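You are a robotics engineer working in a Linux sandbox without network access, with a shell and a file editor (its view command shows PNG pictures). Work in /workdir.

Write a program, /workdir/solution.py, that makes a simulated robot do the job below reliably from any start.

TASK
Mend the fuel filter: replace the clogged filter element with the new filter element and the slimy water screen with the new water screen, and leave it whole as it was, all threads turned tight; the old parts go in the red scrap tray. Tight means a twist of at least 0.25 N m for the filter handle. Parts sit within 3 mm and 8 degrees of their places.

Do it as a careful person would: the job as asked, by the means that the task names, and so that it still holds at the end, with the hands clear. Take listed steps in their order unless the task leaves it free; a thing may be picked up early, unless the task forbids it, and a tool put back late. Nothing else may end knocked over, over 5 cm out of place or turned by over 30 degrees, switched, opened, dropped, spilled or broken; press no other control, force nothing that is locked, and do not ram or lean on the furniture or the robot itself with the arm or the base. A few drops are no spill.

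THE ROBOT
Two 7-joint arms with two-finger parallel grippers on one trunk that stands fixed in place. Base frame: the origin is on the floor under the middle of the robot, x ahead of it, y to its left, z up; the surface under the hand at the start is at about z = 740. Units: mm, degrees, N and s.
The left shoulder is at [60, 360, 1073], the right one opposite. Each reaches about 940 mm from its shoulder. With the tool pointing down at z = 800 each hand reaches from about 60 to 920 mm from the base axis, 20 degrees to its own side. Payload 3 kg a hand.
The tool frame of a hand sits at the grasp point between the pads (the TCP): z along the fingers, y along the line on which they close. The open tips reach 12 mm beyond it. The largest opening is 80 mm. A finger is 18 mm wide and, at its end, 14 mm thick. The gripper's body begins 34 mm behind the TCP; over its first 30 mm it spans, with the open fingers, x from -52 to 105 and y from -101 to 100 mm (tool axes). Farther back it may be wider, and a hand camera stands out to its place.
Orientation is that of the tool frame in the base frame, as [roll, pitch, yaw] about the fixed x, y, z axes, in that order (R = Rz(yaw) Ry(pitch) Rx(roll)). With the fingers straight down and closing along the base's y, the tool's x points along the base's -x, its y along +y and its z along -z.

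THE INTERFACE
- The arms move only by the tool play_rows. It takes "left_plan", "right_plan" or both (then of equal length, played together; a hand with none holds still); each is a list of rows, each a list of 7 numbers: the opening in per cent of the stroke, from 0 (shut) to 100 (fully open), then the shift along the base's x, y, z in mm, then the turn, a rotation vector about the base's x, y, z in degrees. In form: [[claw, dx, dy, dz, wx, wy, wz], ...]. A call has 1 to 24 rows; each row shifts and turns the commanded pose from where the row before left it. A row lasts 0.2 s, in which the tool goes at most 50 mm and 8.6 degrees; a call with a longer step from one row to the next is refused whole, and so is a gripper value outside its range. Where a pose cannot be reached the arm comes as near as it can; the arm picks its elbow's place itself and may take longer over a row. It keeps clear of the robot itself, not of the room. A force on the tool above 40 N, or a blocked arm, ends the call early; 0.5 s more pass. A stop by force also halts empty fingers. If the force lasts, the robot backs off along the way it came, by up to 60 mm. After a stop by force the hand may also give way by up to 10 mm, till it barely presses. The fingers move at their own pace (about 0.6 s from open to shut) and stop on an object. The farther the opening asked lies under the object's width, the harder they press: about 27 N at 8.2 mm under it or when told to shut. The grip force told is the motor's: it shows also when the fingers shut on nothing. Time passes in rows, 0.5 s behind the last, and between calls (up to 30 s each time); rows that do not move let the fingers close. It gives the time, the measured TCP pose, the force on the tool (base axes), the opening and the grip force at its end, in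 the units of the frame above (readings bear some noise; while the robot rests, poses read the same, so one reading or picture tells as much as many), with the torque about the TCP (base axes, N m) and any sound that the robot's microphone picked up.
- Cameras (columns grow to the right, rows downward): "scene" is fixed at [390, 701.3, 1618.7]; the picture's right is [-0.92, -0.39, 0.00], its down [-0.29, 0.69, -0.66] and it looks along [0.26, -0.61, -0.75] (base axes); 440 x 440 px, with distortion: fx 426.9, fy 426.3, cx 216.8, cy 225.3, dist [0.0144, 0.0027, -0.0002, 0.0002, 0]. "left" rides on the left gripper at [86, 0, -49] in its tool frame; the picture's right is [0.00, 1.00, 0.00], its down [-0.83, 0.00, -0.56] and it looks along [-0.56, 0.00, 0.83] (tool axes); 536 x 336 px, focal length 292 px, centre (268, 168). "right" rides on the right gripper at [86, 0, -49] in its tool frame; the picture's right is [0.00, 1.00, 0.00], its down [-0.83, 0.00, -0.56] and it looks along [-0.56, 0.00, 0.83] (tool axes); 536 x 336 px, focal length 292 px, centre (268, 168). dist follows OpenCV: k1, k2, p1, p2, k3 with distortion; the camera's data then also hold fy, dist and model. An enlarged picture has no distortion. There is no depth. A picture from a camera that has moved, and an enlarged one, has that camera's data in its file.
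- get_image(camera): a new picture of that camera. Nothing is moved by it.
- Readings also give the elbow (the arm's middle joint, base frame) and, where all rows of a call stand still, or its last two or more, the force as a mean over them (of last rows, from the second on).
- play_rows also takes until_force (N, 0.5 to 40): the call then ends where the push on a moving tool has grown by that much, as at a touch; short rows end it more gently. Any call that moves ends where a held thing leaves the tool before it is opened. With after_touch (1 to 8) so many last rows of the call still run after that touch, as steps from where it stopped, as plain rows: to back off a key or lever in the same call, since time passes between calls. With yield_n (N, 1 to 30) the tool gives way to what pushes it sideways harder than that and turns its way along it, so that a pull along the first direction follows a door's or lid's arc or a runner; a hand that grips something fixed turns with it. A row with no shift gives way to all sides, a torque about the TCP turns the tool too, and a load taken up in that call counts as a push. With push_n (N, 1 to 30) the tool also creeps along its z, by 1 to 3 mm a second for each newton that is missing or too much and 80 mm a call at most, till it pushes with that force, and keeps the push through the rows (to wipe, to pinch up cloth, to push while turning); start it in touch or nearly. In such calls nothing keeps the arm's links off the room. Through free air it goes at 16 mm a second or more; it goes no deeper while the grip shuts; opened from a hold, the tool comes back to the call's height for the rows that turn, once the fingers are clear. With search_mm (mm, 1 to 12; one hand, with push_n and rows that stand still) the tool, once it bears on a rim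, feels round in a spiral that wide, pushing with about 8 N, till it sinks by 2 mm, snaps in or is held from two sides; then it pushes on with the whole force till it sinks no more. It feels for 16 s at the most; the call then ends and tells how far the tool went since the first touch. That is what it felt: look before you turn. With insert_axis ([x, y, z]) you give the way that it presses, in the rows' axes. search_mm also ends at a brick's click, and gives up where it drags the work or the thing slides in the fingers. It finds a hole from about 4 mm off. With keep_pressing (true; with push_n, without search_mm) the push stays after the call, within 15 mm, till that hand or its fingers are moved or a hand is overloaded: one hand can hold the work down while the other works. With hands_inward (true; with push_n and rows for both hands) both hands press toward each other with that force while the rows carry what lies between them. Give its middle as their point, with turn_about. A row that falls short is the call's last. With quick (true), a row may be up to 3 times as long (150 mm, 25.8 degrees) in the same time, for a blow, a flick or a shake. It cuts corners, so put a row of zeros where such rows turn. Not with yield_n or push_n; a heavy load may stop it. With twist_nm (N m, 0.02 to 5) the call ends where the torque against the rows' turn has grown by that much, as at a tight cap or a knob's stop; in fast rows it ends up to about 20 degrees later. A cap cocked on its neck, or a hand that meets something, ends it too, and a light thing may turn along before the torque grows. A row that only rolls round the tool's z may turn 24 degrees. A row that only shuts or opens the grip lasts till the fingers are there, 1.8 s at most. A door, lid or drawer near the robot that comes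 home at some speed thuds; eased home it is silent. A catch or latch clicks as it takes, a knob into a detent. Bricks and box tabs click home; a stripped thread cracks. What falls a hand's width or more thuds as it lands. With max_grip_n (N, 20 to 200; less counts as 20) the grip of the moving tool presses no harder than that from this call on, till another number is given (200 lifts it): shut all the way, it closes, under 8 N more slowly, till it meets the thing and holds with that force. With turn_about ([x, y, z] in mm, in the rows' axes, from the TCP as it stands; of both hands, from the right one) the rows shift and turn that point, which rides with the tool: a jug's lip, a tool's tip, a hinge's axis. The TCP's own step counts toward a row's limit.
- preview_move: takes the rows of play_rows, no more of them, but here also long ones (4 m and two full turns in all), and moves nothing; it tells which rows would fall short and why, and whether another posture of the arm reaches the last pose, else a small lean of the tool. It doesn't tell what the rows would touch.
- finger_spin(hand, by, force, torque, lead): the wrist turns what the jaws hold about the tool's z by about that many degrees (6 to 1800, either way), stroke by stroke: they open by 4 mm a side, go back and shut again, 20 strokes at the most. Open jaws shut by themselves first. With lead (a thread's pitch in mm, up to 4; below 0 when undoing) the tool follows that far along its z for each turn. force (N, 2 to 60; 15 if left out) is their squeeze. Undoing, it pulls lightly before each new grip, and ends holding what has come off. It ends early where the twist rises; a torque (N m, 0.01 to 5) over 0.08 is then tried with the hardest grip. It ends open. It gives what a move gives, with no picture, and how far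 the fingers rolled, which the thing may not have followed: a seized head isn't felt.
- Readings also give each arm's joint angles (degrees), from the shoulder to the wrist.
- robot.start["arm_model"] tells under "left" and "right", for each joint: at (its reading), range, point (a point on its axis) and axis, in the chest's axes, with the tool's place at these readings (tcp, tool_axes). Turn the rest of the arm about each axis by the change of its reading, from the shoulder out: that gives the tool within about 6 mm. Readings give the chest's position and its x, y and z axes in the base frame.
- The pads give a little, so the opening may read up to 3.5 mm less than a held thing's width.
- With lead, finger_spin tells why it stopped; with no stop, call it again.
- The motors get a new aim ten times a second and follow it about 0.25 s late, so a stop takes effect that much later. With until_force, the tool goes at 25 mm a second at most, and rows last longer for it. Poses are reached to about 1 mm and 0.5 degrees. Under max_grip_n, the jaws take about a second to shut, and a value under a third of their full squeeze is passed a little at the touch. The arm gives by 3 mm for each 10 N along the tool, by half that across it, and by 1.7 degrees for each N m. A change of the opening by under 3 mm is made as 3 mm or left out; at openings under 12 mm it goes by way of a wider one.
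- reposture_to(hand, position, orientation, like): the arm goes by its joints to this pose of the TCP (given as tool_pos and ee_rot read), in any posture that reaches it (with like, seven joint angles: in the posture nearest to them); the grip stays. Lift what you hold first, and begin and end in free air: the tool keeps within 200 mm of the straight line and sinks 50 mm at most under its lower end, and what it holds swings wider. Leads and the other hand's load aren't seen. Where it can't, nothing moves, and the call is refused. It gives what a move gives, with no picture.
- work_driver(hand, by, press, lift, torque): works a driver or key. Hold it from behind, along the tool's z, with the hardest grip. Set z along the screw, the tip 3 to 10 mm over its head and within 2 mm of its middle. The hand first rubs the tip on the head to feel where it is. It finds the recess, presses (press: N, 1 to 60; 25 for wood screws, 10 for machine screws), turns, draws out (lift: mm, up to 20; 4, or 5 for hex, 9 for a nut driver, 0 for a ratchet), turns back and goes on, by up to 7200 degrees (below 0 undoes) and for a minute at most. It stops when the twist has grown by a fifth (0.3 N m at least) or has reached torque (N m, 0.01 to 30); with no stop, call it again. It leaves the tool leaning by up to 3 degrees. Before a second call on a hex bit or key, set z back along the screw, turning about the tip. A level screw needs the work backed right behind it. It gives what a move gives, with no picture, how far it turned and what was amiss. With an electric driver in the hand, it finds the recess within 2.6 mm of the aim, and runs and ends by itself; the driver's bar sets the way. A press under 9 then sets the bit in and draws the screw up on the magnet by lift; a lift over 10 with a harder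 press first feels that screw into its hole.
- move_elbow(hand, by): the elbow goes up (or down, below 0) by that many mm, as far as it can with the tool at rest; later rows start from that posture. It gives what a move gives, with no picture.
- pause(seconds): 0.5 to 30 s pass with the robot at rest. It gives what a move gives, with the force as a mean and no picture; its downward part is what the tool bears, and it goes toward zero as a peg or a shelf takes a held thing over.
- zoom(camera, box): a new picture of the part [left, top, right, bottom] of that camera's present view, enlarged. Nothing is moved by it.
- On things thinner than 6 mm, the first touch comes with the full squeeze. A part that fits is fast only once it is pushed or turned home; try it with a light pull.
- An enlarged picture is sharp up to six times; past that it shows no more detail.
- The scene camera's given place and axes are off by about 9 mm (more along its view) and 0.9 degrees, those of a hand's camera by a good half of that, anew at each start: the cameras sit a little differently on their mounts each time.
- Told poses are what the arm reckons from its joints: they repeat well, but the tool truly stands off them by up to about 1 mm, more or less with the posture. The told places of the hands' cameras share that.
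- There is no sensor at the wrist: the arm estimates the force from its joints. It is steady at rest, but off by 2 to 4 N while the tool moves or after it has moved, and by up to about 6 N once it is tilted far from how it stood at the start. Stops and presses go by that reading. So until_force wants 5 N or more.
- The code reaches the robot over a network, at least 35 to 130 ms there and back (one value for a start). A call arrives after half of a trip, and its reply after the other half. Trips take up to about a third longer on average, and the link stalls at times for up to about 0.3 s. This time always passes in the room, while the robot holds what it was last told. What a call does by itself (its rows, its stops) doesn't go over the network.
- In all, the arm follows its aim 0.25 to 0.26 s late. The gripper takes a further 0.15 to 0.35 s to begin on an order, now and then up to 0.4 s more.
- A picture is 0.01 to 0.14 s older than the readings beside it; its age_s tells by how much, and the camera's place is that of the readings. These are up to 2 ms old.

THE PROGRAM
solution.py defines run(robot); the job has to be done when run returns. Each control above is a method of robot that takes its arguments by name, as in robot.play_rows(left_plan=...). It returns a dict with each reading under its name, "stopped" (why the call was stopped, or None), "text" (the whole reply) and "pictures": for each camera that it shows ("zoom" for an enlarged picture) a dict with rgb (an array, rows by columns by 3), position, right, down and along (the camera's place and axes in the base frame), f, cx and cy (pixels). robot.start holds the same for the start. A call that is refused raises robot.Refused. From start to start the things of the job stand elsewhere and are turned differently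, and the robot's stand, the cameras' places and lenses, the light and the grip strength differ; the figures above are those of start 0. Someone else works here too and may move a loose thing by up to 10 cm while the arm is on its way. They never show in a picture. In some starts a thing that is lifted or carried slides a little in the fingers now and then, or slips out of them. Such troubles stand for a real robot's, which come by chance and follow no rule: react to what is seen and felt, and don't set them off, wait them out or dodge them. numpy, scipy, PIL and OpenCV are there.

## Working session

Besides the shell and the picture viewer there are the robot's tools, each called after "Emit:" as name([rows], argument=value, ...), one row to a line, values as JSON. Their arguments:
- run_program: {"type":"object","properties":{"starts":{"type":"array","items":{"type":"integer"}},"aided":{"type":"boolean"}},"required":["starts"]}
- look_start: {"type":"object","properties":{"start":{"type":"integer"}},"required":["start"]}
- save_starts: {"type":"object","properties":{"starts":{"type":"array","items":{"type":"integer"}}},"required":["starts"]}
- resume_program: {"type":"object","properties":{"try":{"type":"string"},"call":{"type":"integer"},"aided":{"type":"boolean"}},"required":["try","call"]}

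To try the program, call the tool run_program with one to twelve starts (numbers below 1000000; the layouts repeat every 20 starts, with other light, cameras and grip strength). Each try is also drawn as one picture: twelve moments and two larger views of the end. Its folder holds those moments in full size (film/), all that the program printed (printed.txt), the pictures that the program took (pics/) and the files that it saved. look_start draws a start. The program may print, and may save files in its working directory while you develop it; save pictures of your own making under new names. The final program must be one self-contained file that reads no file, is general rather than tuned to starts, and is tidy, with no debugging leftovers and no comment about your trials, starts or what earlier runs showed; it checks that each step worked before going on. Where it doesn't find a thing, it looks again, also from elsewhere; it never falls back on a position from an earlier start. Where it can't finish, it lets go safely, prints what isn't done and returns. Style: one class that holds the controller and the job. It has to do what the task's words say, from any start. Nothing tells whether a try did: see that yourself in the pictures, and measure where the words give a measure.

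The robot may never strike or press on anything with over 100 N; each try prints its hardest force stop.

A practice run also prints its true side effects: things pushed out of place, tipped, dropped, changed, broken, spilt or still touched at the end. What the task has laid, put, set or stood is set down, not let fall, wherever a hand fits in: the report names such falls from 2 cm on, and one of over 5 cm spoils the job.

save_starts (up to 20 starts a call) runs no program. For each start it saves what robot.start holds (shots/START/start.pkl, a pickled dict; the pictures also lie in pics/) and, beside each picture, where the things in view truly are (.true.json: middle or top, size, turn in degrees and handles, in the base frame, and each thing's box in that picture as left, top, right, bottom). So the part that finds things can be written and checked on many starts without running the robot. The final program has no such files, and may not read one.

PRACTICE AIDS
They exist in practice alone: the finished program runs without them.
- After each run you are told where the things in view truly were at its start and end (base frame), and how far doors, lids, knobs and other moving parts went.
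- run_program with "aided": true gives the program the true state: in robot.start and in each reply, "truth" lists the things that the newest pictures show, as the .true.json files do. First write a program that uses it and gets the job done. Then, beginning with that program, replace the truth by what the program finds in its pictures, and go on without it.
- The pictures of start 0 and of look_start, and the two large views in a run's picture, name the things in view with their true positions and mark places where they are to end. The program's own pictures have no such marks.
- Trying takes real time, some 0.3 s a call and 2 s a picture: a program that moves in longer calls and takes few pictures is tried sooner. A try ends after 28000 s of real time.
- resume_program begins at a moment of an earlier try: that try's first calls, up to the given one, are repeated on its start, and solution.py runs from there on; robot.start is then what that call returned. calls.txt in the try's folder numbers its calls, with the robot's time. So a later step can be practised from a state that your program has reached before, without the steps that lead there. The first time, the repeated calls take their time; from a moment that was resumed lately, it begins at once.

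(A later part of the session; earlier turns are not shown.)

View /workdir/dev/scenesA.png

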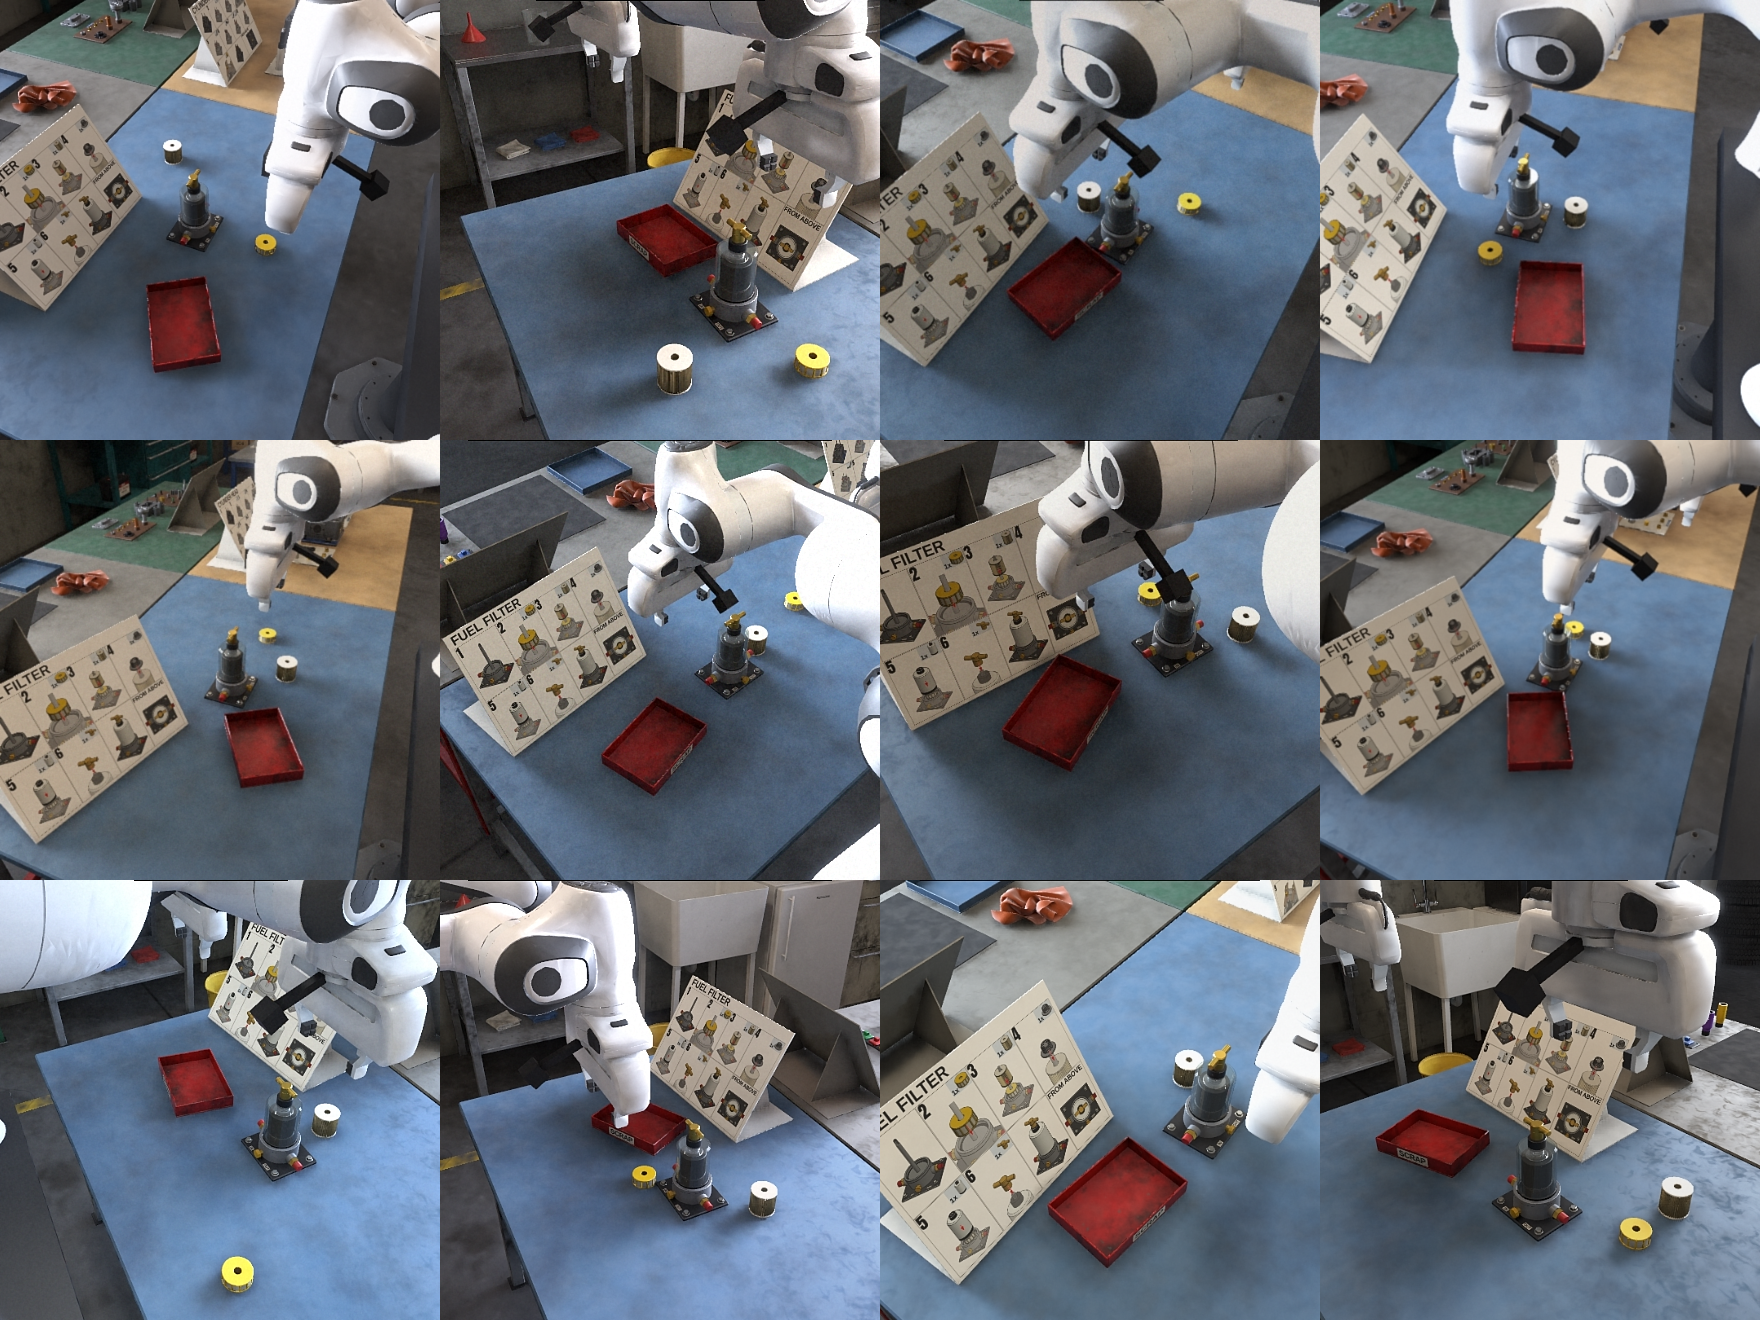

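View /workdir/dev/scenesB.png

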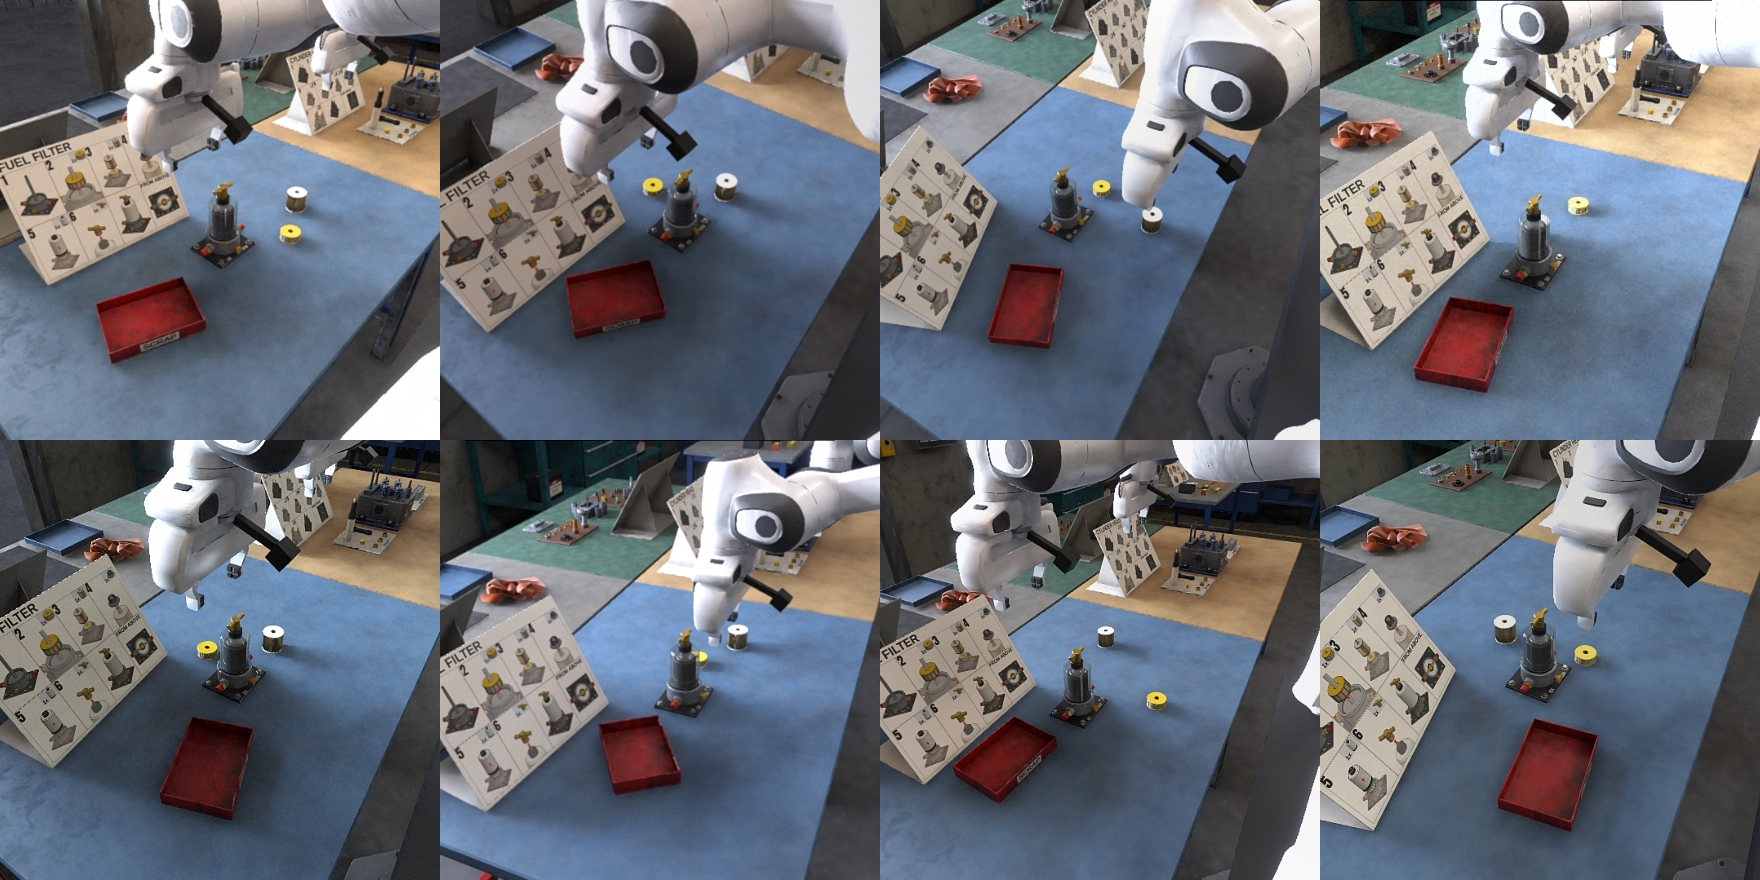

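```bash
cd /workdir; cat > dev/base.py <<'E'
import numpy as np, cv2, pickle
from scipy.spatial.transform import Rotation as Rot
from PIL import Image
DOWN=np.diag([-1.,1,-1])
def Rz(a): return Rot.from_euler('z',a,degrees=True).as_matrix()
def Ry(a): return Rot.from_euler('y',a,degrees=True).as_matrix()
def Rx(a): return Rot.from_euler('x',a,degrees=True).as_matrix()
class B:
    def __init__(s,robot):
        s.r=robot; s.s=robot.start; s.claw={'left':100,'right':100}; s.n=0
    def pos(s,h): return np.array(s.s[h+'_tool_pos'],float)
    def rot(s,h): return Rot.from_euler('xyz',s.s[h+'_ee_rot'],degrees=True).as_matrix()
    def show(s,h,tag=''):
        d=s.s
        print(f"{tag} t={d['t']} p={d[h+'_tool_pos']} r={d[h+'_ee_rot']} F={d[h+'_ft_force']} T={d[h+'_torque']} w={d[h+'_gripper_width']} g={d[h+'_grasp_force']} j={d[h+'_joint angles']} stop={d['stopped']}")
    def rows(s,h,rows,**k):
        s.s=s.r.play_rows(**{h+'_plan':[[float(x) for x in r] for r in rows]},**k); return s.s
    def go(s,h,p,R=None,step=45,claw=None,tag='go',**k):
        if claw is not None: s.claw[h]=claw
        d=np.array(p,float)-s.pos(h)
        w=np.zeros(3) if R is None else Rot.from_matrix(R@s.rot(h).T).as_rotvec(degrees=True)
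        n=int(max(1,np.ceil(np.linalg.norm(d)/step),np.ceil(np.linalg.norm(w)/8)))
        rows=[[s.claw[h],*(d/n),*(w/n)]]*n
        for i in range(0,n,24):
            s.rows(h,rows[i:i+24],**k)
            if s.s['stopped']: break
        s.show(h,tag)
    def grip(s,h,c,**k):
        s.claw[h]=c; s.rows(h,[[c,0,0,0,0,0,0]],**k); s.show(h,'grip')
    def pic(s,cam,name,box=None):
        r=s.r.get_image(camera=cam) if box is None else s.r.zoom(camera=cam,box=box)
        p=r['pictures'][cam if box is None else 'zoom']
        Image.fromarray(p['rgb']).save(name+'.png')
        pickle.dump((p,r.get('truth')),open(name+'.pkl','wb'))
        return p
    def truth(s):
        t=s.s['truth']
        return t
E
cat dev/base.py > solution.py; cat >> solution.py <<'E'
def run(robot):
    b=B(robot)
    print(robot.start.get('truth'))
    p=b.pic('scene','z_leaf',[0,100,200,320]); print({k:(v if k!='rgb' else v.shape) for k,v in p.items()})
    b.pic('scene','z_filt',[250,160,340,260])
    b.go('left',[680,250,1020],Ry(-25)@DOWN)
    print(b.s['text']); print(b.s.keys(), b.s['pictures'].keys())
    b.pic('left','leaf')
    p=b.pic('left','leafz1',[68,0,268,200]);print({k:(v if k!='rgb' else v.shape) for k,v in p.items()})
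    b.pic('left','leafz2',[268,0,468,200])
    b.pic('left','leafz3',[68,136,268,336])
    b.pic('left','leafz4',[268,136,468,336])
    b.go('left',[500,350,1120],DOWN)
    b.go('right',[520,10,930],Ry(-30)@DOWN)
    b.pic('right','side')
    b.pic('right','sidez',[168,30,368,280])
    b.go('right',[560,10,1000],DOWN)
    b.go('right',[640,10,1000],Ry(15)@DOWN)
    b.pic('right','top')
E
```

```text
(no output)
```

Emit:
run_program(starts=[5], aided=true)

```text
start 5: the program ran to its end; ended at 11 s after 15 calls; force stops 0; side effects: none; picture: runs/003_start5/film.png
truly, at the start (base frame, mm): new water screen middle [702.0, -311.0, 752.0], turned -159.0 degrees; new filter element middle [659.0, -102.0, 768.0], turned 130.0 degrees; spring plate middle [640.0, 10.0, 871.0], turned -90.0 degrees; filter cover middle [640.0, 10.0, 841.0], turned -90.0 degrees; filter handle middle [640.0, 10.0, 915.0], turned -90.0 degrees; clogged filter element middle [640.0, 10.0, 834.0], turned -90.0 degrees; slimy water screen middle [640.0, 10.0, 794.0], turned -90.0 degrees; red scrap tray top [592.0, 292.0, 744.0], turned -77.0 degrees; scrap tray middle [592.0, 292.0, 757.0], turned -77.0 degrees
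truly, at the end (base frame, mm): new water screen middle [702.0, -311.0, 752.0], turned -159.0 degrees; new filter element middle [659.0, -102.0, 768.0], turned 130.0 degrees; spring plate middle [640.0, 10.0, 871.0], turned -90.0 degrees; filter cover middle [640.0, 10.0, 841.0], turned -90.0 degrees; filter handle middle [640.0, 10.0, 915.0], turned -90.0 degrees; clogged filter element middle [640.0, 10.0, 834.0], turned -90.0 degrees; slimy water screen middle [640.0, 10.0, 794.0], turned -90.0 degrees; red scrap tray top [592.0, 292.0, 744.0], turned -77.0 degrees; scrap tray middle [592.0, 292.0, 757.0], turned -77.0 degrees; leaflet middle [895.0, 342.0, 873.0], turned -84.0 degrees
2.1, 1830.4]), 'right': array([-0.6459, -0.7635,  0.    ]), 'down': array([-0.5645,  0.4776, -0.6733]), 'along': array([ 0.514 , -0.4348, -0.7394]), 'f': 1186.5, 'cx': 449.0, 'cy': 250.5, 'age_s': 0.12, 'rgb': (440, 440, 3)}
go t=2.4 p=[679.4, 249.6, 1020.4] r=[-179.8, 24.9, 179.9] F=[1.4, 3.2, -0.7] T=[-0.26, 0.0, -0.13] w=80.0 g=0.0 j=[5.0, 8.1, 5.1, 124.8, -11.9, 22.9, 19.7] stop=None
t: 2.4
left_tool_pos: [679.4, 249.6, 1020.4]
left_ee_rot: [-179.8, 24.9, 179.9]
left_ft_force: [1.4, 3.2, -0.7]
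left_torque: [-0.26, 0.0, -0.13]
left_gripper_width: 80.0
left_grasp_force: 0.0
left_joint angles: [5.0, 8.1, 5.1, 124.8, -11.9, 22.9, 19.7]
left_elbow: [184.9, 341.9, 1374.1]
right_tool_pos: [515.5, -253.4, 1112.7]
right_ee_rot: [180.0, -0.1, 179.9]
right_ft_force: [0.3, 0.3, -0.1]
right_torque: [-0.06, 0.04, 0.17]
right_gripper_width: 80.0
right_grasp_force: 0.0
right_joint angles: [5.8, -15.5, 6.8, 129.3, 2.0, 66.3, 11.6]
right_elbow: [52.9, -351.1, 1398.9]
left joints allow a turn about the tool's z of: [260.0, -100.0]
chest position: [0.1, 0.1, 1073.0]
chest axes: [[1.0, -0.0001, 0.0], [0.0001, 1.0, 0.0], [0.0, 0.0, 1.0]]
dict_keys(['stopped', 'text', 't', 'left_tool_pos', 'left_ee_rot', 'left_ft_force', 'left_torque', 'left_gripper_width', 'left_grasp_force', 'left_joint angles', 'left_elbow', 'right_tool_pos', 'right_ee_rot', 'right_ft_force', 'right_torque', 'right_gripper_width', 'right_grasp_force', 'right_joint angles', 'right_elbow', "left joints allow a turn about the tool's z of", 'chest position', 'chest axes', 'truth', 'pictures']) dict_keys([])
{'position': array([ 581.2,  249.5, 1028.2]), 'right': array([ 0.0019,  1.    , -0.0041]), 'down': array([0.5129, 0.0025, 0.8585]), 'along': array([ 0.8585, -0.0038, -0.5129]), 'f': 491.4, 'cx': 436.0, 'cy': 282.2, 'age_s': 0.108, 'rgb': (336, 536, 3)}
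go t=5.6 p=[500.8, 349.8, 1119.8] r=[179.7, 0.5, -179.7] F=[1.3, 1.5, 0.8] T=[0.02, 0.08, -0.01] w=80.0 g=0.1 j=[0.7, -20.9, 0.6, 133.5, -0.1, 66.9, 1.6] stop=None
go t=7.9 p=[519.8, 10.4, 930.2] r=[-179.9, 30.1, 179.9] F=[-0.4, -1.2, 0.7] T=[-0.24, 0.21, 0.02] w=80.0 g=0.2 j=[18.0, 14.4, 21.4, 128.3, -61.8, 26.4, 91.6] stop=None
go t=10.1 p=[559.5, 9.8, 999.5] r=[-180.0, -0.1, 180.0] F=[-0.1, -0.8, -0.8] T=[0.04, 0.04, 0.33] w=80.0 g=0.0 j=[5.7, 19.6, 33.7, 107.1, -12.6, 57.2, 44.8] stop=None
go t=11.2 p=[639.6, 10.2, 1000.6] r=[179.6, -14.9, -179.9] F=[0.8, 0.8, 0.4] T=[-0.18, 0.15, 0.28] w=80.0 g=0.0 j=[9.5, 41.1, 30.7, 72.5, -10.7, 83.2, 38.1] stop=None
```

```bash
cd /workdir; ls -R runs/003_start5 | head -60; cat runs/003_start5/calls.txt; head -c 1500 runs/003_start5/printed.txt
```

```text
runs/003_start5:
calls.txt
film
film.png
leaf.pkl
leaf.png
leafz1.pkl
leafz1.png
leafz2.pkl
leafz2.png
leafz3.pkl
leafz3.png
leafz4.pkl
leafz4.png
pics
printed.txt
side.pkl
side.png
sidez.pkl
sidez.png
solution.py
top.pkl
top.png
z_filt.pkl
z_filt.png
z_leaf.pkl
z_leaf.png

runs/003_start5/film:
00_0s.png
01_0s.png
02_6s.png
03_6s.png
04_6s.png
05_6s.png
06_11s.png
07_11s.png
08_11s.png
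09_11s.png
10_11s.png
11_11s.png

runs/003_start5/pics:
000_left.json
000_left.png
000_right.json
000_right.png
000_scene.json
000_scene.png
001_zoom.json
001_zoom.png
002_zoom.json
002_zoom.png
004_left.json
004_left.png
005_zoom.json
005_zoom.png
006_zoom.json
006_zoom.png
007_zoom.json
1 0.2 s zoom
2 0.5 s zoom
3 2.4 s play_rows
4 2.5 s get_image
5 2.8 s zoom
6 3.1 s zoom
7 3.4 s zoom
8 3.6 s zoom
9 5.6 s play_rows
10 7.9 s play_rows
11 8.1 s get_image
12 8.3 s zoom
13 10.1 s play_rows
14 11.2 s play_rows
15 11.4 s get_image
[{'name': 'new water screen', 'centre': [702.0, -311.0, 752.0], 'size': [54.0, 54.0, 24.0], 'yaw': -159.0, 'tilt': 0, 'foot_top_z': [740.0, 764.0]}, {'name': 'new filter element', 'centre': [659.0, -102.0, 768.0], 'size': [56.0, 56.0, 56.0], 'yaw': 130.0, 'tilt': 0, 'foot_top_z': [740.0, 796.0]}, {'name': 'spring plate', 'centre': [640.0, 10.0, 871.0], 'size': [40.0, 40.0, 18.0], 'yaw': -90.0, 'tilt': 0, 'foot_top_z': [862.0, 880.0]}, {'name': 'filter cover', 'centre': [640.0, 10.0, 841.0], 'size': [71.0, 71.0, 119.0], 'yaw': -90.0, 'tilt': 0, 'foot_top_z': [782.0, 901.0]}, {'name': 'filter handle', 'centre': [640.0, 10.0, 915.0], 'size': [60.0, 22.0, 28.0], 'yaw': -90.0, 'tilt': 0, 'foot_top_z': [901.0, 929.0]}, {'name': 'clogged filter element', 'centre': [640.0, 10.0, 834.0], 'size': [56.0, 56.0, 56.0], 'yaw': -90.0, 'tilt': 0, 'foot_top_z': [806.0, 862.0]}, {'name': 'slimy water screen', 'centre': [640.0, 10.0, 794.0], 'size': [54.0, 54.0, 24.0], 'yaw': -90.0, 'tilt': 0, 'foot_top_z': [782.0, 806.0]}, {'name': 'red scrap tray', 'top': [592.0, 292.0, 744.0], 'size': [190.0, 130.0], 'yaw': -77.0}, {'name': 'scrap tray', 'centre': [592.0, 292.0, 757.0], 'size': [200.0, 140.0, 35.0], 'yaw': -77.0, 'tilt': 0, 'foot_top_z': [740.0, 775.0]}]
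{'position': array([  -7.1,  782.1, 1830.4]), 'right': array([-0.6459, -0.7635,  0.    ]), 'down': array([-0.5645,  0.4776, -0.6733]), 'along': array([ 0.514 , -0.4348, -0.7394]), 'f': 1186.5, 'cx': 449.0, 'cy': 250.5, 'age_s': 0.12, 'rgb': 
```

```bash
cd /workdir; cat > dev/mont.py <<'E'
import sys,numpy as np,cv2
# usage: mont.py out cols scale files...
out,cols,sc=sys.argv[1],int(sys.argv[2]),float(sys.argv[3]); fs=sys.argv[4:]
ims=[]
for f in fs:
    i=cv2.imread(f); i=cv2.resize(i,None,fx=sc,fy=sc,interpolation=cv2.INTER_CUBIC if sc>1 else cv2.INTER_AREA)
    cv2.putText(i,'/'.join(f.split('/')[-2:])[-40:],(3,12),0,0.4,(0,255,0),1); ims.append(i)
H=max(i.shape[0] for i in ims);W=max(i.shape[1] for i in ims)
rows=-(-len(ims)//cols); M=np.zeros((H*rows,W*cols,3),np.uint8)
for k,i in enumerate(ims): M[k//cols*H:k//cols*H+i.shape[0],k%cols*W:k%cols*W+i.shape[1]]=i
cv2.imwrite(out,M)
E
R=runs/003_start5; python3 dev/mont.py dev/m.png 2 1.6 $R/leafz4.png $R/leafz3.png $R/leafz2.png $R/leafz1.png; python3 - <<'E'
import cv2
i=cv2.imread('/workdir/dev/m.png')
E
python3 dev/mont.py dev/m2.png 3 1.2 $R/leaf.png $R/side.png $R/sidez.png $R/top.png $R/z_filt.png $R/z_leaf.png
```

```text
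(no output)
```

View /workdir/dev/m.png

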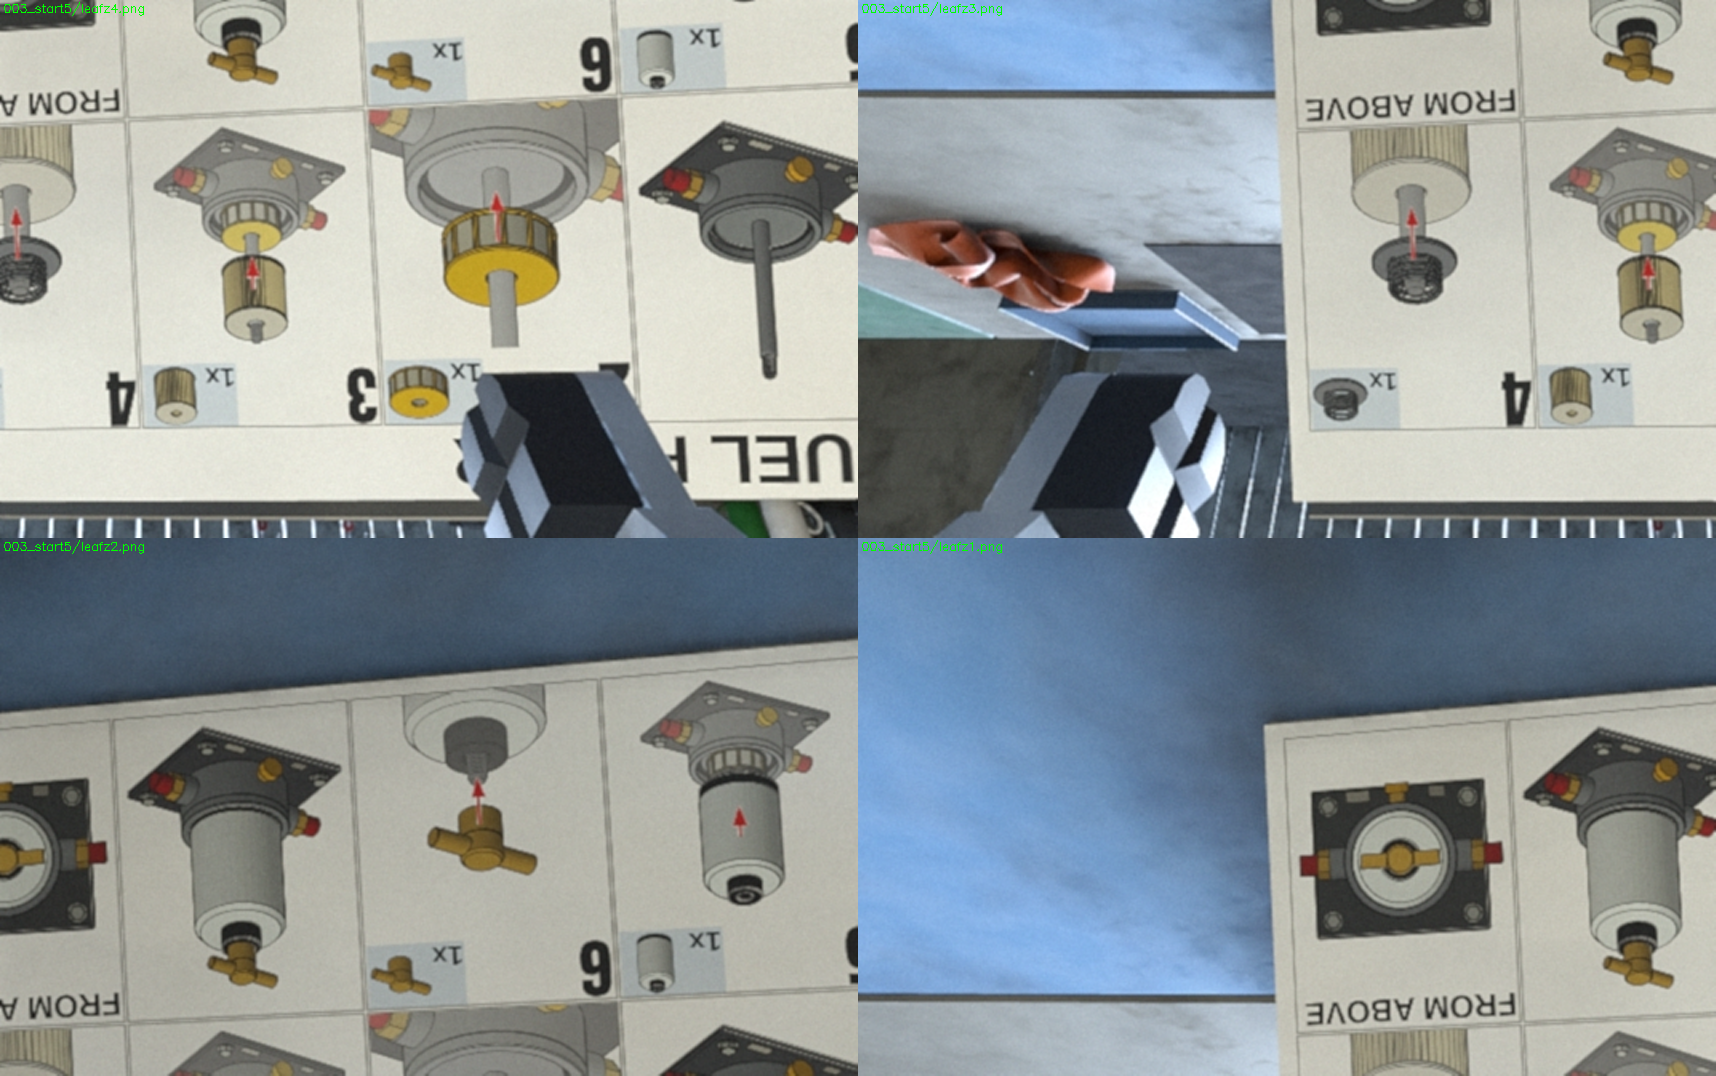

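View /workdir/dev/m2.png

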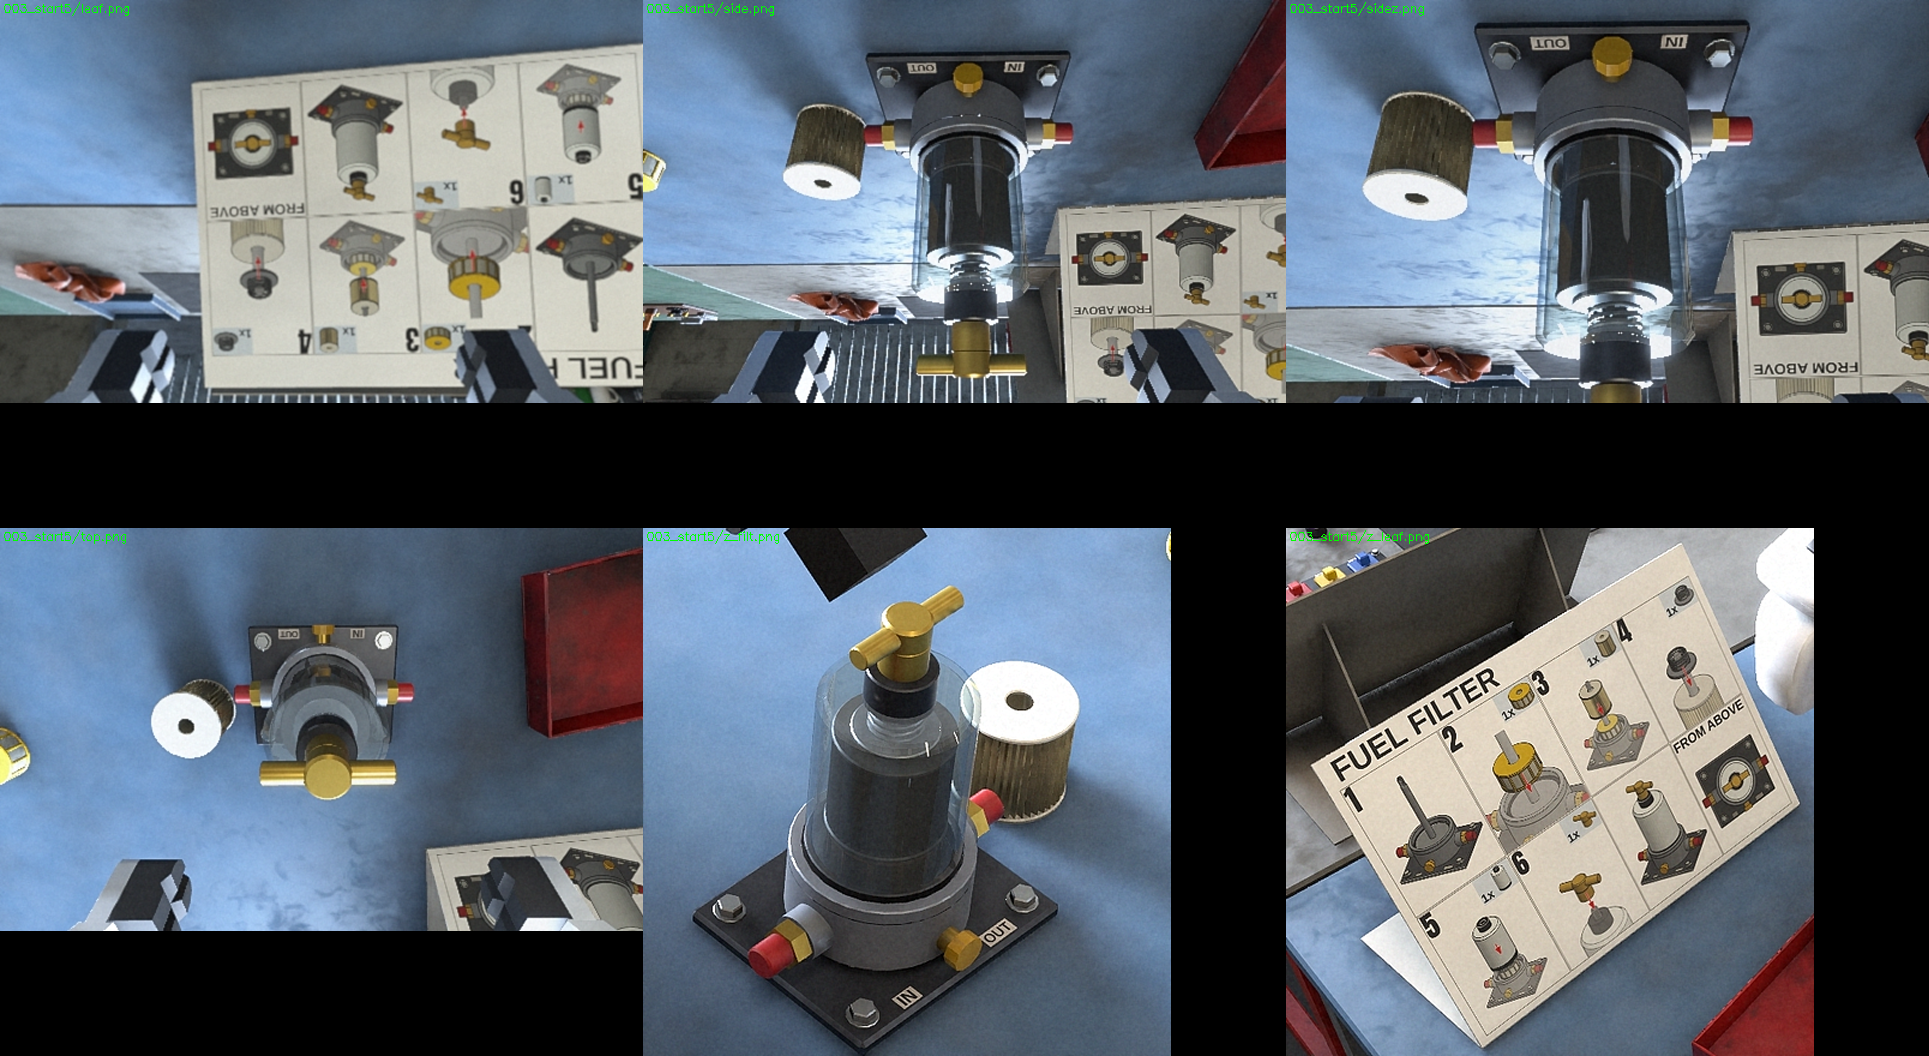

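```bash
cd /workdir; python3 - <<'E'
s=open('dev/base.py').read()
s=s.replace('''print(f"{tag} t={d['t']} p={d[h+'_tool_pos']} r={d[h+'_ee_rot']} F={d[h+'_ft_force']} T={d[h+'_torque']} w={d[h+'_gripper_width']} g={d[h+'_grasp_force']} j={d[h+'_joint angles']} stop={d['stopped']}")''',
'''f=lambda v:' '.join(f'{x:g}' for x in v)
        print(f"{tag} p={f(d[h+'_tool_pos'])} F={f(d[h+'_ft_force'])} T={f(d[h+'_torque'])} w={d[h+'_gripper_width']} g={d[h+'_grasp_force']} q7={d[h+'_joint angles'][6]}",d['stopped'] or '',[ (k,v) for k,v in d.items() if 'sound' in k or 'heard' in k] or '')''')
s=s.replace('''    def truth(s):
        t=s.s['truth']
        return t
''','''    def spin(s,h,deg,dz=0,per=20,**k):
        n=int(np.ceil(abs(deg)/per))
        for i in range(0,n,24):
            s.rows(h,[[s.claw[h],0,0,dz/n,0,0,deg/n]]*min(24,n-i),**k)
            if s.s['stopped']: break
        s.show(h,'spin')
    def truth(s,*names):
        r=s.r.get_image(camera='scene')
        for t in r.get('truth',[]):
            if any(n in t['name'] for n in names): print('   ',t['name'],t.get('centre'),t['yaw'],t.get('tilt'),{k:v for k,v in t.items() if k not in('name','centre','yaw','tilt','size','foot_top_z')} or '')
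''')
open('dev/base.py','w').write(s)
E
cat dev/base.py > solution.py; cat >> solution.py <<'E'
def run(robot):
    b=B(robot); h='right'
    b.go('left',[450,400,1120],DOWN)
    b.go(h,[640,10,980],Rz(90)@DOWN)
    b.go(h,[640,10,919])
    b.grip(h,0)
    b.spin(h,20,0.1,per=4)
    b.spin(h,40,0.2,per=10)
    b.spin(h,90,0.5)
    b.truth('handle')
    for i in range(8):
        b.grip(h,100)
        b.spin(h,-180)
        b.grip(h,0)
        b.spin(h,180,0.8)
        z=b.pos(h)
        b.go(h,z+[0,0,5],step=1,until_force=8,tag='pull')
        b.truth('handle')
        if not b.s['stopped']: break
        b.go(h,z)
    print(b.s['text'])
    b.go(h,b.pos(h)+[0,0,40])
    b.pic('scene','z1',[255,165,335,245])
E
```

```text
(no output)
```

Emit:
run_program(starts=[5], aided=true)

```text
start 5: the program ran to its end; ended at 103 s after 65 calls; force stops 0; side effects: fs handle is still touched; picture: runs/004_start5/film.png
truly, at the start (base frame, mm): new water screen middle [702.0, -311.0, 752.0], turned -159.0 degrees; new filter element middle [659.0, -102.0, 768.0], turned 130.0 degrees; spring plate middle [640.0, 10.0, 871.0], turned -90.0 degrees; filter cover middle [640.0, 10.0, 841.0], turned -90.0 degrees; filter handle middle [640.0, 10.0, 915.0], turned -90.0 degrees; clogged filter element middle [640.0, 10.0, 834.0], turned -90.0 degrees; slimy water screen middle [640.0, 10.0, 794.0], turned -90.0 degrees; red scrap tray top [592.0, 292.0, 744.0], turned -77.0 degrees; scrap tray middle [592.0, 292.0, 757.0], turned -77.0 degrees
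truly, at the end (base frame, mm): new water screen middle [702.0, -311.0, 752.0], turned -159.0 degrees; new filter element middle [659.0, -102.0, 768.0], turned 130.0 degrees; spring plate middle [640.0, 10.0, 871.0], turned -90.0 degrees; filter cover middle [640.0, 10.0, 841.0], turned -90.0 degrees; filter handle middle [639.0, 8.0, 966.0], turned 63.0 degrees; clogged filter element middle [640.0, 10.0, 834.0], turned -90.0 degrees; slimy water screen middle [640.0, 10.0, 794.0], turned -90.0 degrees; red scrap tray top [592.0, 292.0, 744.0], turned -77.0 degrees; scrap tray middle [592.0, 292.0, 757.0], turned -77.0 degrees; leaflet middle [895.0, 342.0, 873.0], turned -84.0 degrees
4 922.6 F=-1.1 0.2 -0.1 T=-0.24 -0.08 0.22 w=21.7 g=30.0 q7=-23.2  
spin p=641.4 10.7 923.4 F=6.8 6.8 -1 T=-0.25 0.11 0.35 w=21.7 g=30.2 q7=-190.1  
pull p=641.4 10.7 923.4 F=5 5.1 -0.8 T=-0.22 0.12 0.34 w=21.7 g=30.0 q7=-190.2 stopped in row 4 (right hand): the force on the tool changed by as much as was asked; the commanded pose now lies on the row's line, as far along as the tool got 
    filter handle [640.0, 10.0, 920.0] 62.0 0 
go p=641.4 10.7 923.4 F=5.5 7.7 -0.9 T=-0.17 0.02 0.32 w=21.7 g=29.8 q7=-190.2  
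grip p=641.3 10.6 923.3 F=-1.1 0.2 -0.9 T=-0.18 0.04 0.31 w=80.0 g=0.0 q7=-190.3  
spin p=639.5 7.7 923.9 F=-0.4 -0.7 -1 T=-0.13 0.19 0.05 w=80.0 g=0.0 q7=-23.0  
grip p=639.5 7.8 923.9 F=-1.3 0.2 -1.6 T=-0.18 0.08 0.22 w=21.7 g=29.8 q7=-23.1  
spin p=641 10.3 924.8 F=10.2 7.9 -0.8 T=-0.31 0.2 0.2 w=21.7 g=29.6 q7=-190.3  
pull p=641 10.2 924.8 F=8.3 5.9 -0.5 T=-0.26 0.14 0.2 w=21.7 g=30.0 q7=-190.4 stopped in row 5 (right hand): the force on the tool changed by as much as was asked; the commanded pose now lies on the row's line, as far along as the tool got 
    filter handle [640.0, 10.0, 921.0] -117.0 0 
go p=641 10.2 924.9 F=10.8 8.3 -0.5 T=-0.12 0.01 0.17 w=21.7 g=29.5 q7=-190.3  
grip p=641 10.3 924.8 F=0.6 -0.6 -0.3 T=-0.16 0.06 0.15 w=79.6 g=0.0 q7=-190.6  
spin p=639.3 8.5 925.7 F=0.4 0 -0.5 T=-0.1 0.16 0.22 w=79.6 g=0.0 q7=-22.7  
grip p=639.8 8.2 925.2 F=0.8 -0.6 -0.4 T=-0.09 0.14 0.12 w=21.7 g=30.0 q7=-23.0  
spin p=640.2 9.8 926.5 F=5.5 5.4 -0.3 T=0.07 -0.05 0.26 w=21.7 g=30.2 q7=-189.7  
pull p=639.7 9.2 930 F=2 3.9 -3.6 T=-0.1 0.15 0.06 w=21.7 g=30.2 q7=-190.2  
    filter handle [639.0, 9.0, 926.0] 64.0 1 
t: 102.1
left_tool_pos: [450.1, 399.8, 1119.7]
left_ee_rot: [179.8, -0.1, 179.9]
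left_ft_force: [-0.6, 2.0, -0.5]
left_torque: [-0.07, -0.1, -0.1]
left_gripper_width: 80.0
left_grasp_force: 0.1
left_joint angles: [-0.4, -29.6, -4.6, 140.7, -2.7, 68.9, -3.6]
left_elbow: [-25.1, 365.9, 1388.1]
right_tool_pos: [639.7, 9.2, 930.0]
right_ee_rot: [179.8, 0.1, 61.3]
right_ft_force: [2.0, 3.9, -3.6]
right_torque: [-0.1, 0.15, 0.06]
right_gripper_width: 21.7
right_grasp_force: 30.2
right_joint angles: [-3.1, 42.0, 44.6, 91.7, -33.1, 60.2, -190.2]
right_elbow: [318.0, -316.1, 1268.1]
right joints allow a turn about the tool's z of: [350.0, -20.0]
chest position: [0.1, 0.2, 1073.0]
chest axes: [[1.0, 0.0, -0.0001], [0.0, 1.0, -0.0001], [0.0001, 0.0001, 1.0]]
go p=639.6 7.3 970.8 F=-1.1 -0.4 -2.5 T=-0.29 -0.02 0.21 w=21.7 g=30.4 q7=-191.3
```

```bash
cd /workdir; head -40 runs/004_start5/printed.txt | cut -c1-170; tail -8 runs/004_start5/calls.txt
```

```text
go p=450.1 399.8 1119.9 F=-0.2 0.9 -0.5 T=-0.09 -0.1 0.1 w=80.0 g=0.0 q7=-3.8  
go p=640.2 8.1 981.9 F=-1.3 0.7 -2.3 T=-0.21 0.13 0.11 w=80.0 g=0.2 q7=-51.6  
go p=640.3 10.9 917.8 F=-0.5 1.1 0.5 T=-0.31 0.25 0.27 w=80.0 g=0.0 q7=-50.4  
grip p=640.3 10.6 918.8 F=0.9 1.5 0 T=-0.15 0 0.08 w=21.7 g=30.3 q7=-50.4  
spin p=639.8 10.5 918.9 F=-3.5 -3.3 2.2 T=-0.07 0.08 0.13 w=21.7 g=29.6 q7=-69.1  
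spin p=638.8 9.7 919.1 F=-4.4 -1.9 0.6 T=-0.15 -0.14 0.31 w=21.7 g=29.6 q7=-106.2  
spin p=639.4 7.5 919.4 F=-8.2 -8 1 T=-0.12 -0.03 0.25 w=21.7 g=29.5 q7=-189.5  
    filter handle [640.0, 10.0, 915.0] 60.0 0 
grip p=640.2 8.8 918.5 F=-0.8 -0.4 0.1 T=0.03 -0.07 0.17 w=79.8 g=0.0 q7=-189.5  
spin p=640.2 11 918.4 F=-0.3 -1.3 1.3 T=0.1 0.03 0.3 w=79.8 g=0.1 q7=-22.0  
grip p=641.2 10.9 918.5 F=2.3 -1.9 0.2 T=0.13 -0.06 0.42 w=21.7 g=30.3 q7=-22.7  
spin p=639.3 7.4 919.3 F=-8 -10.6 -0.2 T=-0.27 -0.09 0.08 w=21.7 g=29.8 q7=-189.3  
pull p=639.4 7.4 919.3 F=-2.2 -0.8 -0.2 T=-0.33 -0.03 0.17 w=21.7 g=29.8 q7=-189.5 stopped in row 5 (right hand): the force on the tool changed by as much as was asked; t
    filter handle [640.0, 10.0, 916.0] -120.0 0 
go p=639.4 7.4 919.3 F=-1.7 0.4 0.1 T=-0.32 -0.15 0.18 w=21.7 g=29.8 q7=-189.3  
grip p=639.3 7.4 919.4 F=-0.6 1 -0.1 T=-0.37 -0.03 0.14 w=79.8 g=0.0 q7=-189.3  
spin p=639.1 7.3 919.1 F=-0.6 -0.4 -0.4 T=0.03 0.14 0.08 w=79.8 g=0.0 q7=-22.4  
grip p=639.3 7.1 919.1 F=0.1 -0.6 -0.7 T=0.11 -0.11 0.19 w=21.7 g=30.5 q7=-22.8  
spin p=641.2 11 919.8 F=11.2 10.1 -0.3 T=-0.42 0.05 0.07 w=21.7 g=30.3 q7=-189.4  
pull p=641.2 11 919.8 F=2.6 1.6 0 T=-0.32 0.01 0.12 w=21.7 g=29.8 q7=-189.9 stopped in row 5 (right hand): the force on the tool changed by as much as was asked; the comm
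    filter handle [640.0, 10.0, 917.0] 60.0 0 
go p=641.2 11 919.8 F=2.9 1.3 0 T=-0.22 0.15 0.12 w=21.7 g=29.5 q7=-189.8  
grip p=641.1 11.1 919.8 F=-0.6 -0.1 0.1 T=-0.24 -0.13 0.1 w=79.8 g=0.0 q7=-189.9  
spin p=640.5 11.2 920.2 F=0 0.3 -0.1 T=-0.33 0.12 0.12 w=79.8 g=0.1 q7=-22.5  
grip p=640.8 10.3 920.3 F=1.9 0.7 -0.2 T=-0.2 0.02 0.12 w=21.7 g=29.5 q7=-22.9  
spin p=639.7 7.8 921.1 F=-6.6 -6.3 0 T=-0.26 0.15 0.31 w=21.7 g=29.8 q7=-189.8  
pull p=639.7 7.8 921.2 F=-3.6 -1.6 0.2 T=-0.3 0.12 0.26 w=21.7 g=30.0 q7=-190.3 stopped in row 5 (right hand): the force on the tool changed by as much as was asked; the 
    filter handle [640.0, 10.0, 918.0] -119.0 0 
go p=639.7 7.8 921.1 F=-6.8 -7.1 1.3 T=-0.36 0.23 0.32 w=21.7 g=29.3 q7=-190.1  
grip p=639.9 7.8 921.4 F=-0.4 -0.5 -0.5 T=-0.15 0.14 0.15 w=80.0 g=0.0 q7=-190.2  
spin p=640.7 10 920.8 F=-0.5 0 1.4 T=-0.22 0.11 0.26 w=80.0 g=0.0 q7=-22.5  
grip p=640.7 10.1 920.7 F=0.6 -0.6 0.8 T=-0.24 0.07 0.15 w=21.7 g=30.6 q7=-22.8  
spin p=639.8 8.2 921.5 F=-8.5 -5.7 -0.8 T=-0.25 -0.12 0.21 w=21.7 g=30.1 q7=-189.7  
pull p=639.8 8.2 921.5 F=-4.6 -2 -0.3 T=-0.23 -0.1 0.09 w=21.7 g=29.4 q7=-190.2 stopped in row 5 (right hand): the force on the tool changed by as much as was asked; the 
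    filter handle [640.0, 10.0, 918.0] 61.0 0 
go p=639.8 8.2 921.5 F=-7.6 -6.6 -0.2 T=-0.16 -0.17 0.15 w=21.7 g=29.8 q7=-190.0  
grip p=640 8.1 921.6 F=-0.7 0.8 -0.3 T=-0.24 -0.11 0.16 w=80.0 g=0.1 q7=-189.9  
spin p=640.8 10.7 921.3 F=-0.2 -0.4 -0.3 T=-0.13 0.06 0.03 w=80.0 g=0.1 q7=-22.6  
grip p=641.1 10.6 921.3 F=1.8 0.1 -1.1 T=-0.28 0.13 0.07 w=21.7 g=29.9 q7=-22.8  
spin p=639.3 7.7 922.1 F=-7.7 -6.4 0.4 T=-0.24 -0.09 0.09 w=21.7 g=30.4 q7=-189.6  
58 93.6 s play_rows
59 96.0 s play_rows
60 98.0 s play_rows
61 100.5 s play_rows
62 102.1 s play_rows
63 102.2 s get_image
64 103.1 s play_rows
65 103.2 s zoom
```

View /workdir/runs/004_start5/z1.png

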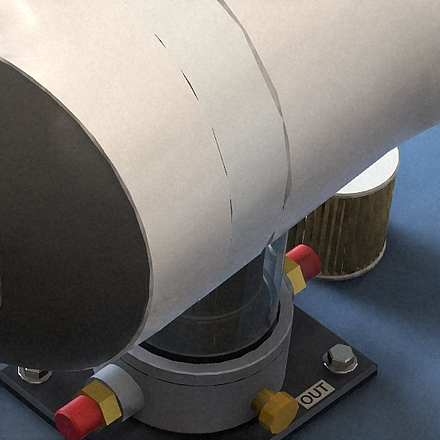

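```bash
cd /workdir; cat dev/base.py > solution.py; cat >> solution.py <<'E'
def run(robot):
    b=B(robot); h='right'; b.claw[h]=0
    b.go(h,[520,-100,980],Rz(90)@DOWN)
    for i in range(3):
        b.s=robot.pause(seconds=0.5); b.show(h,'pause')
    for d in ([0,0.5,0],[0,0.5,0],[0,0.5,0],[0,-0.5,0],[0,-0.5,0],[0,-0.5,0],[0.5,0,0],[0.5,0,0],[-0.5,0,0],[-0.5,0,0]):
        b.rows(h,[[0,*d,0,0,0]]); b.show(h,str(d))
    b.go(h,[520,-100,775])
    b.go(h,[520,-100,750],step=2,until_force=6)
    b.grip(h,60)
    b.go(h,[520,-100,980],claw=100)
    b.truth('handle')
    b.go(h,[640,10,980],DOWN)
    b.go(h,[640,10,980],DOWN)
    b.go(h,[640,10,897],DOWN,until_force=8,step=10)
    b.grip(h,0)
    b.go(h,b.pos(h)+[0,0,20],step=4)
    b.go(h,b.pos(h)+[0,0,130],step=20)
    b.truth('cover','spring')
    b.go(h,[520,-220,1040])
    b.go(h,[520,-220,870])
    b.go(h,[520,-220,840],step=2,until_force=6)
    b.grip(h,100)
    b.go(h,[520,-220,980])
    b.truth('cover','spring')
    b.go(h,[540,10,930],Ry(-35)@DOWN)
    b.pic(h,'side')
    b.pic(h,'sidez',[200,170,336,310])
    b.go(h,[560,10,1000],DOWN)
    b.go(h,[700,10,980],Ry(20)@DOWN)
    b.pic(h,'top')
    b.pic(h,'topz',[200,100,336,236])
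E
```

```text
(no output)
```

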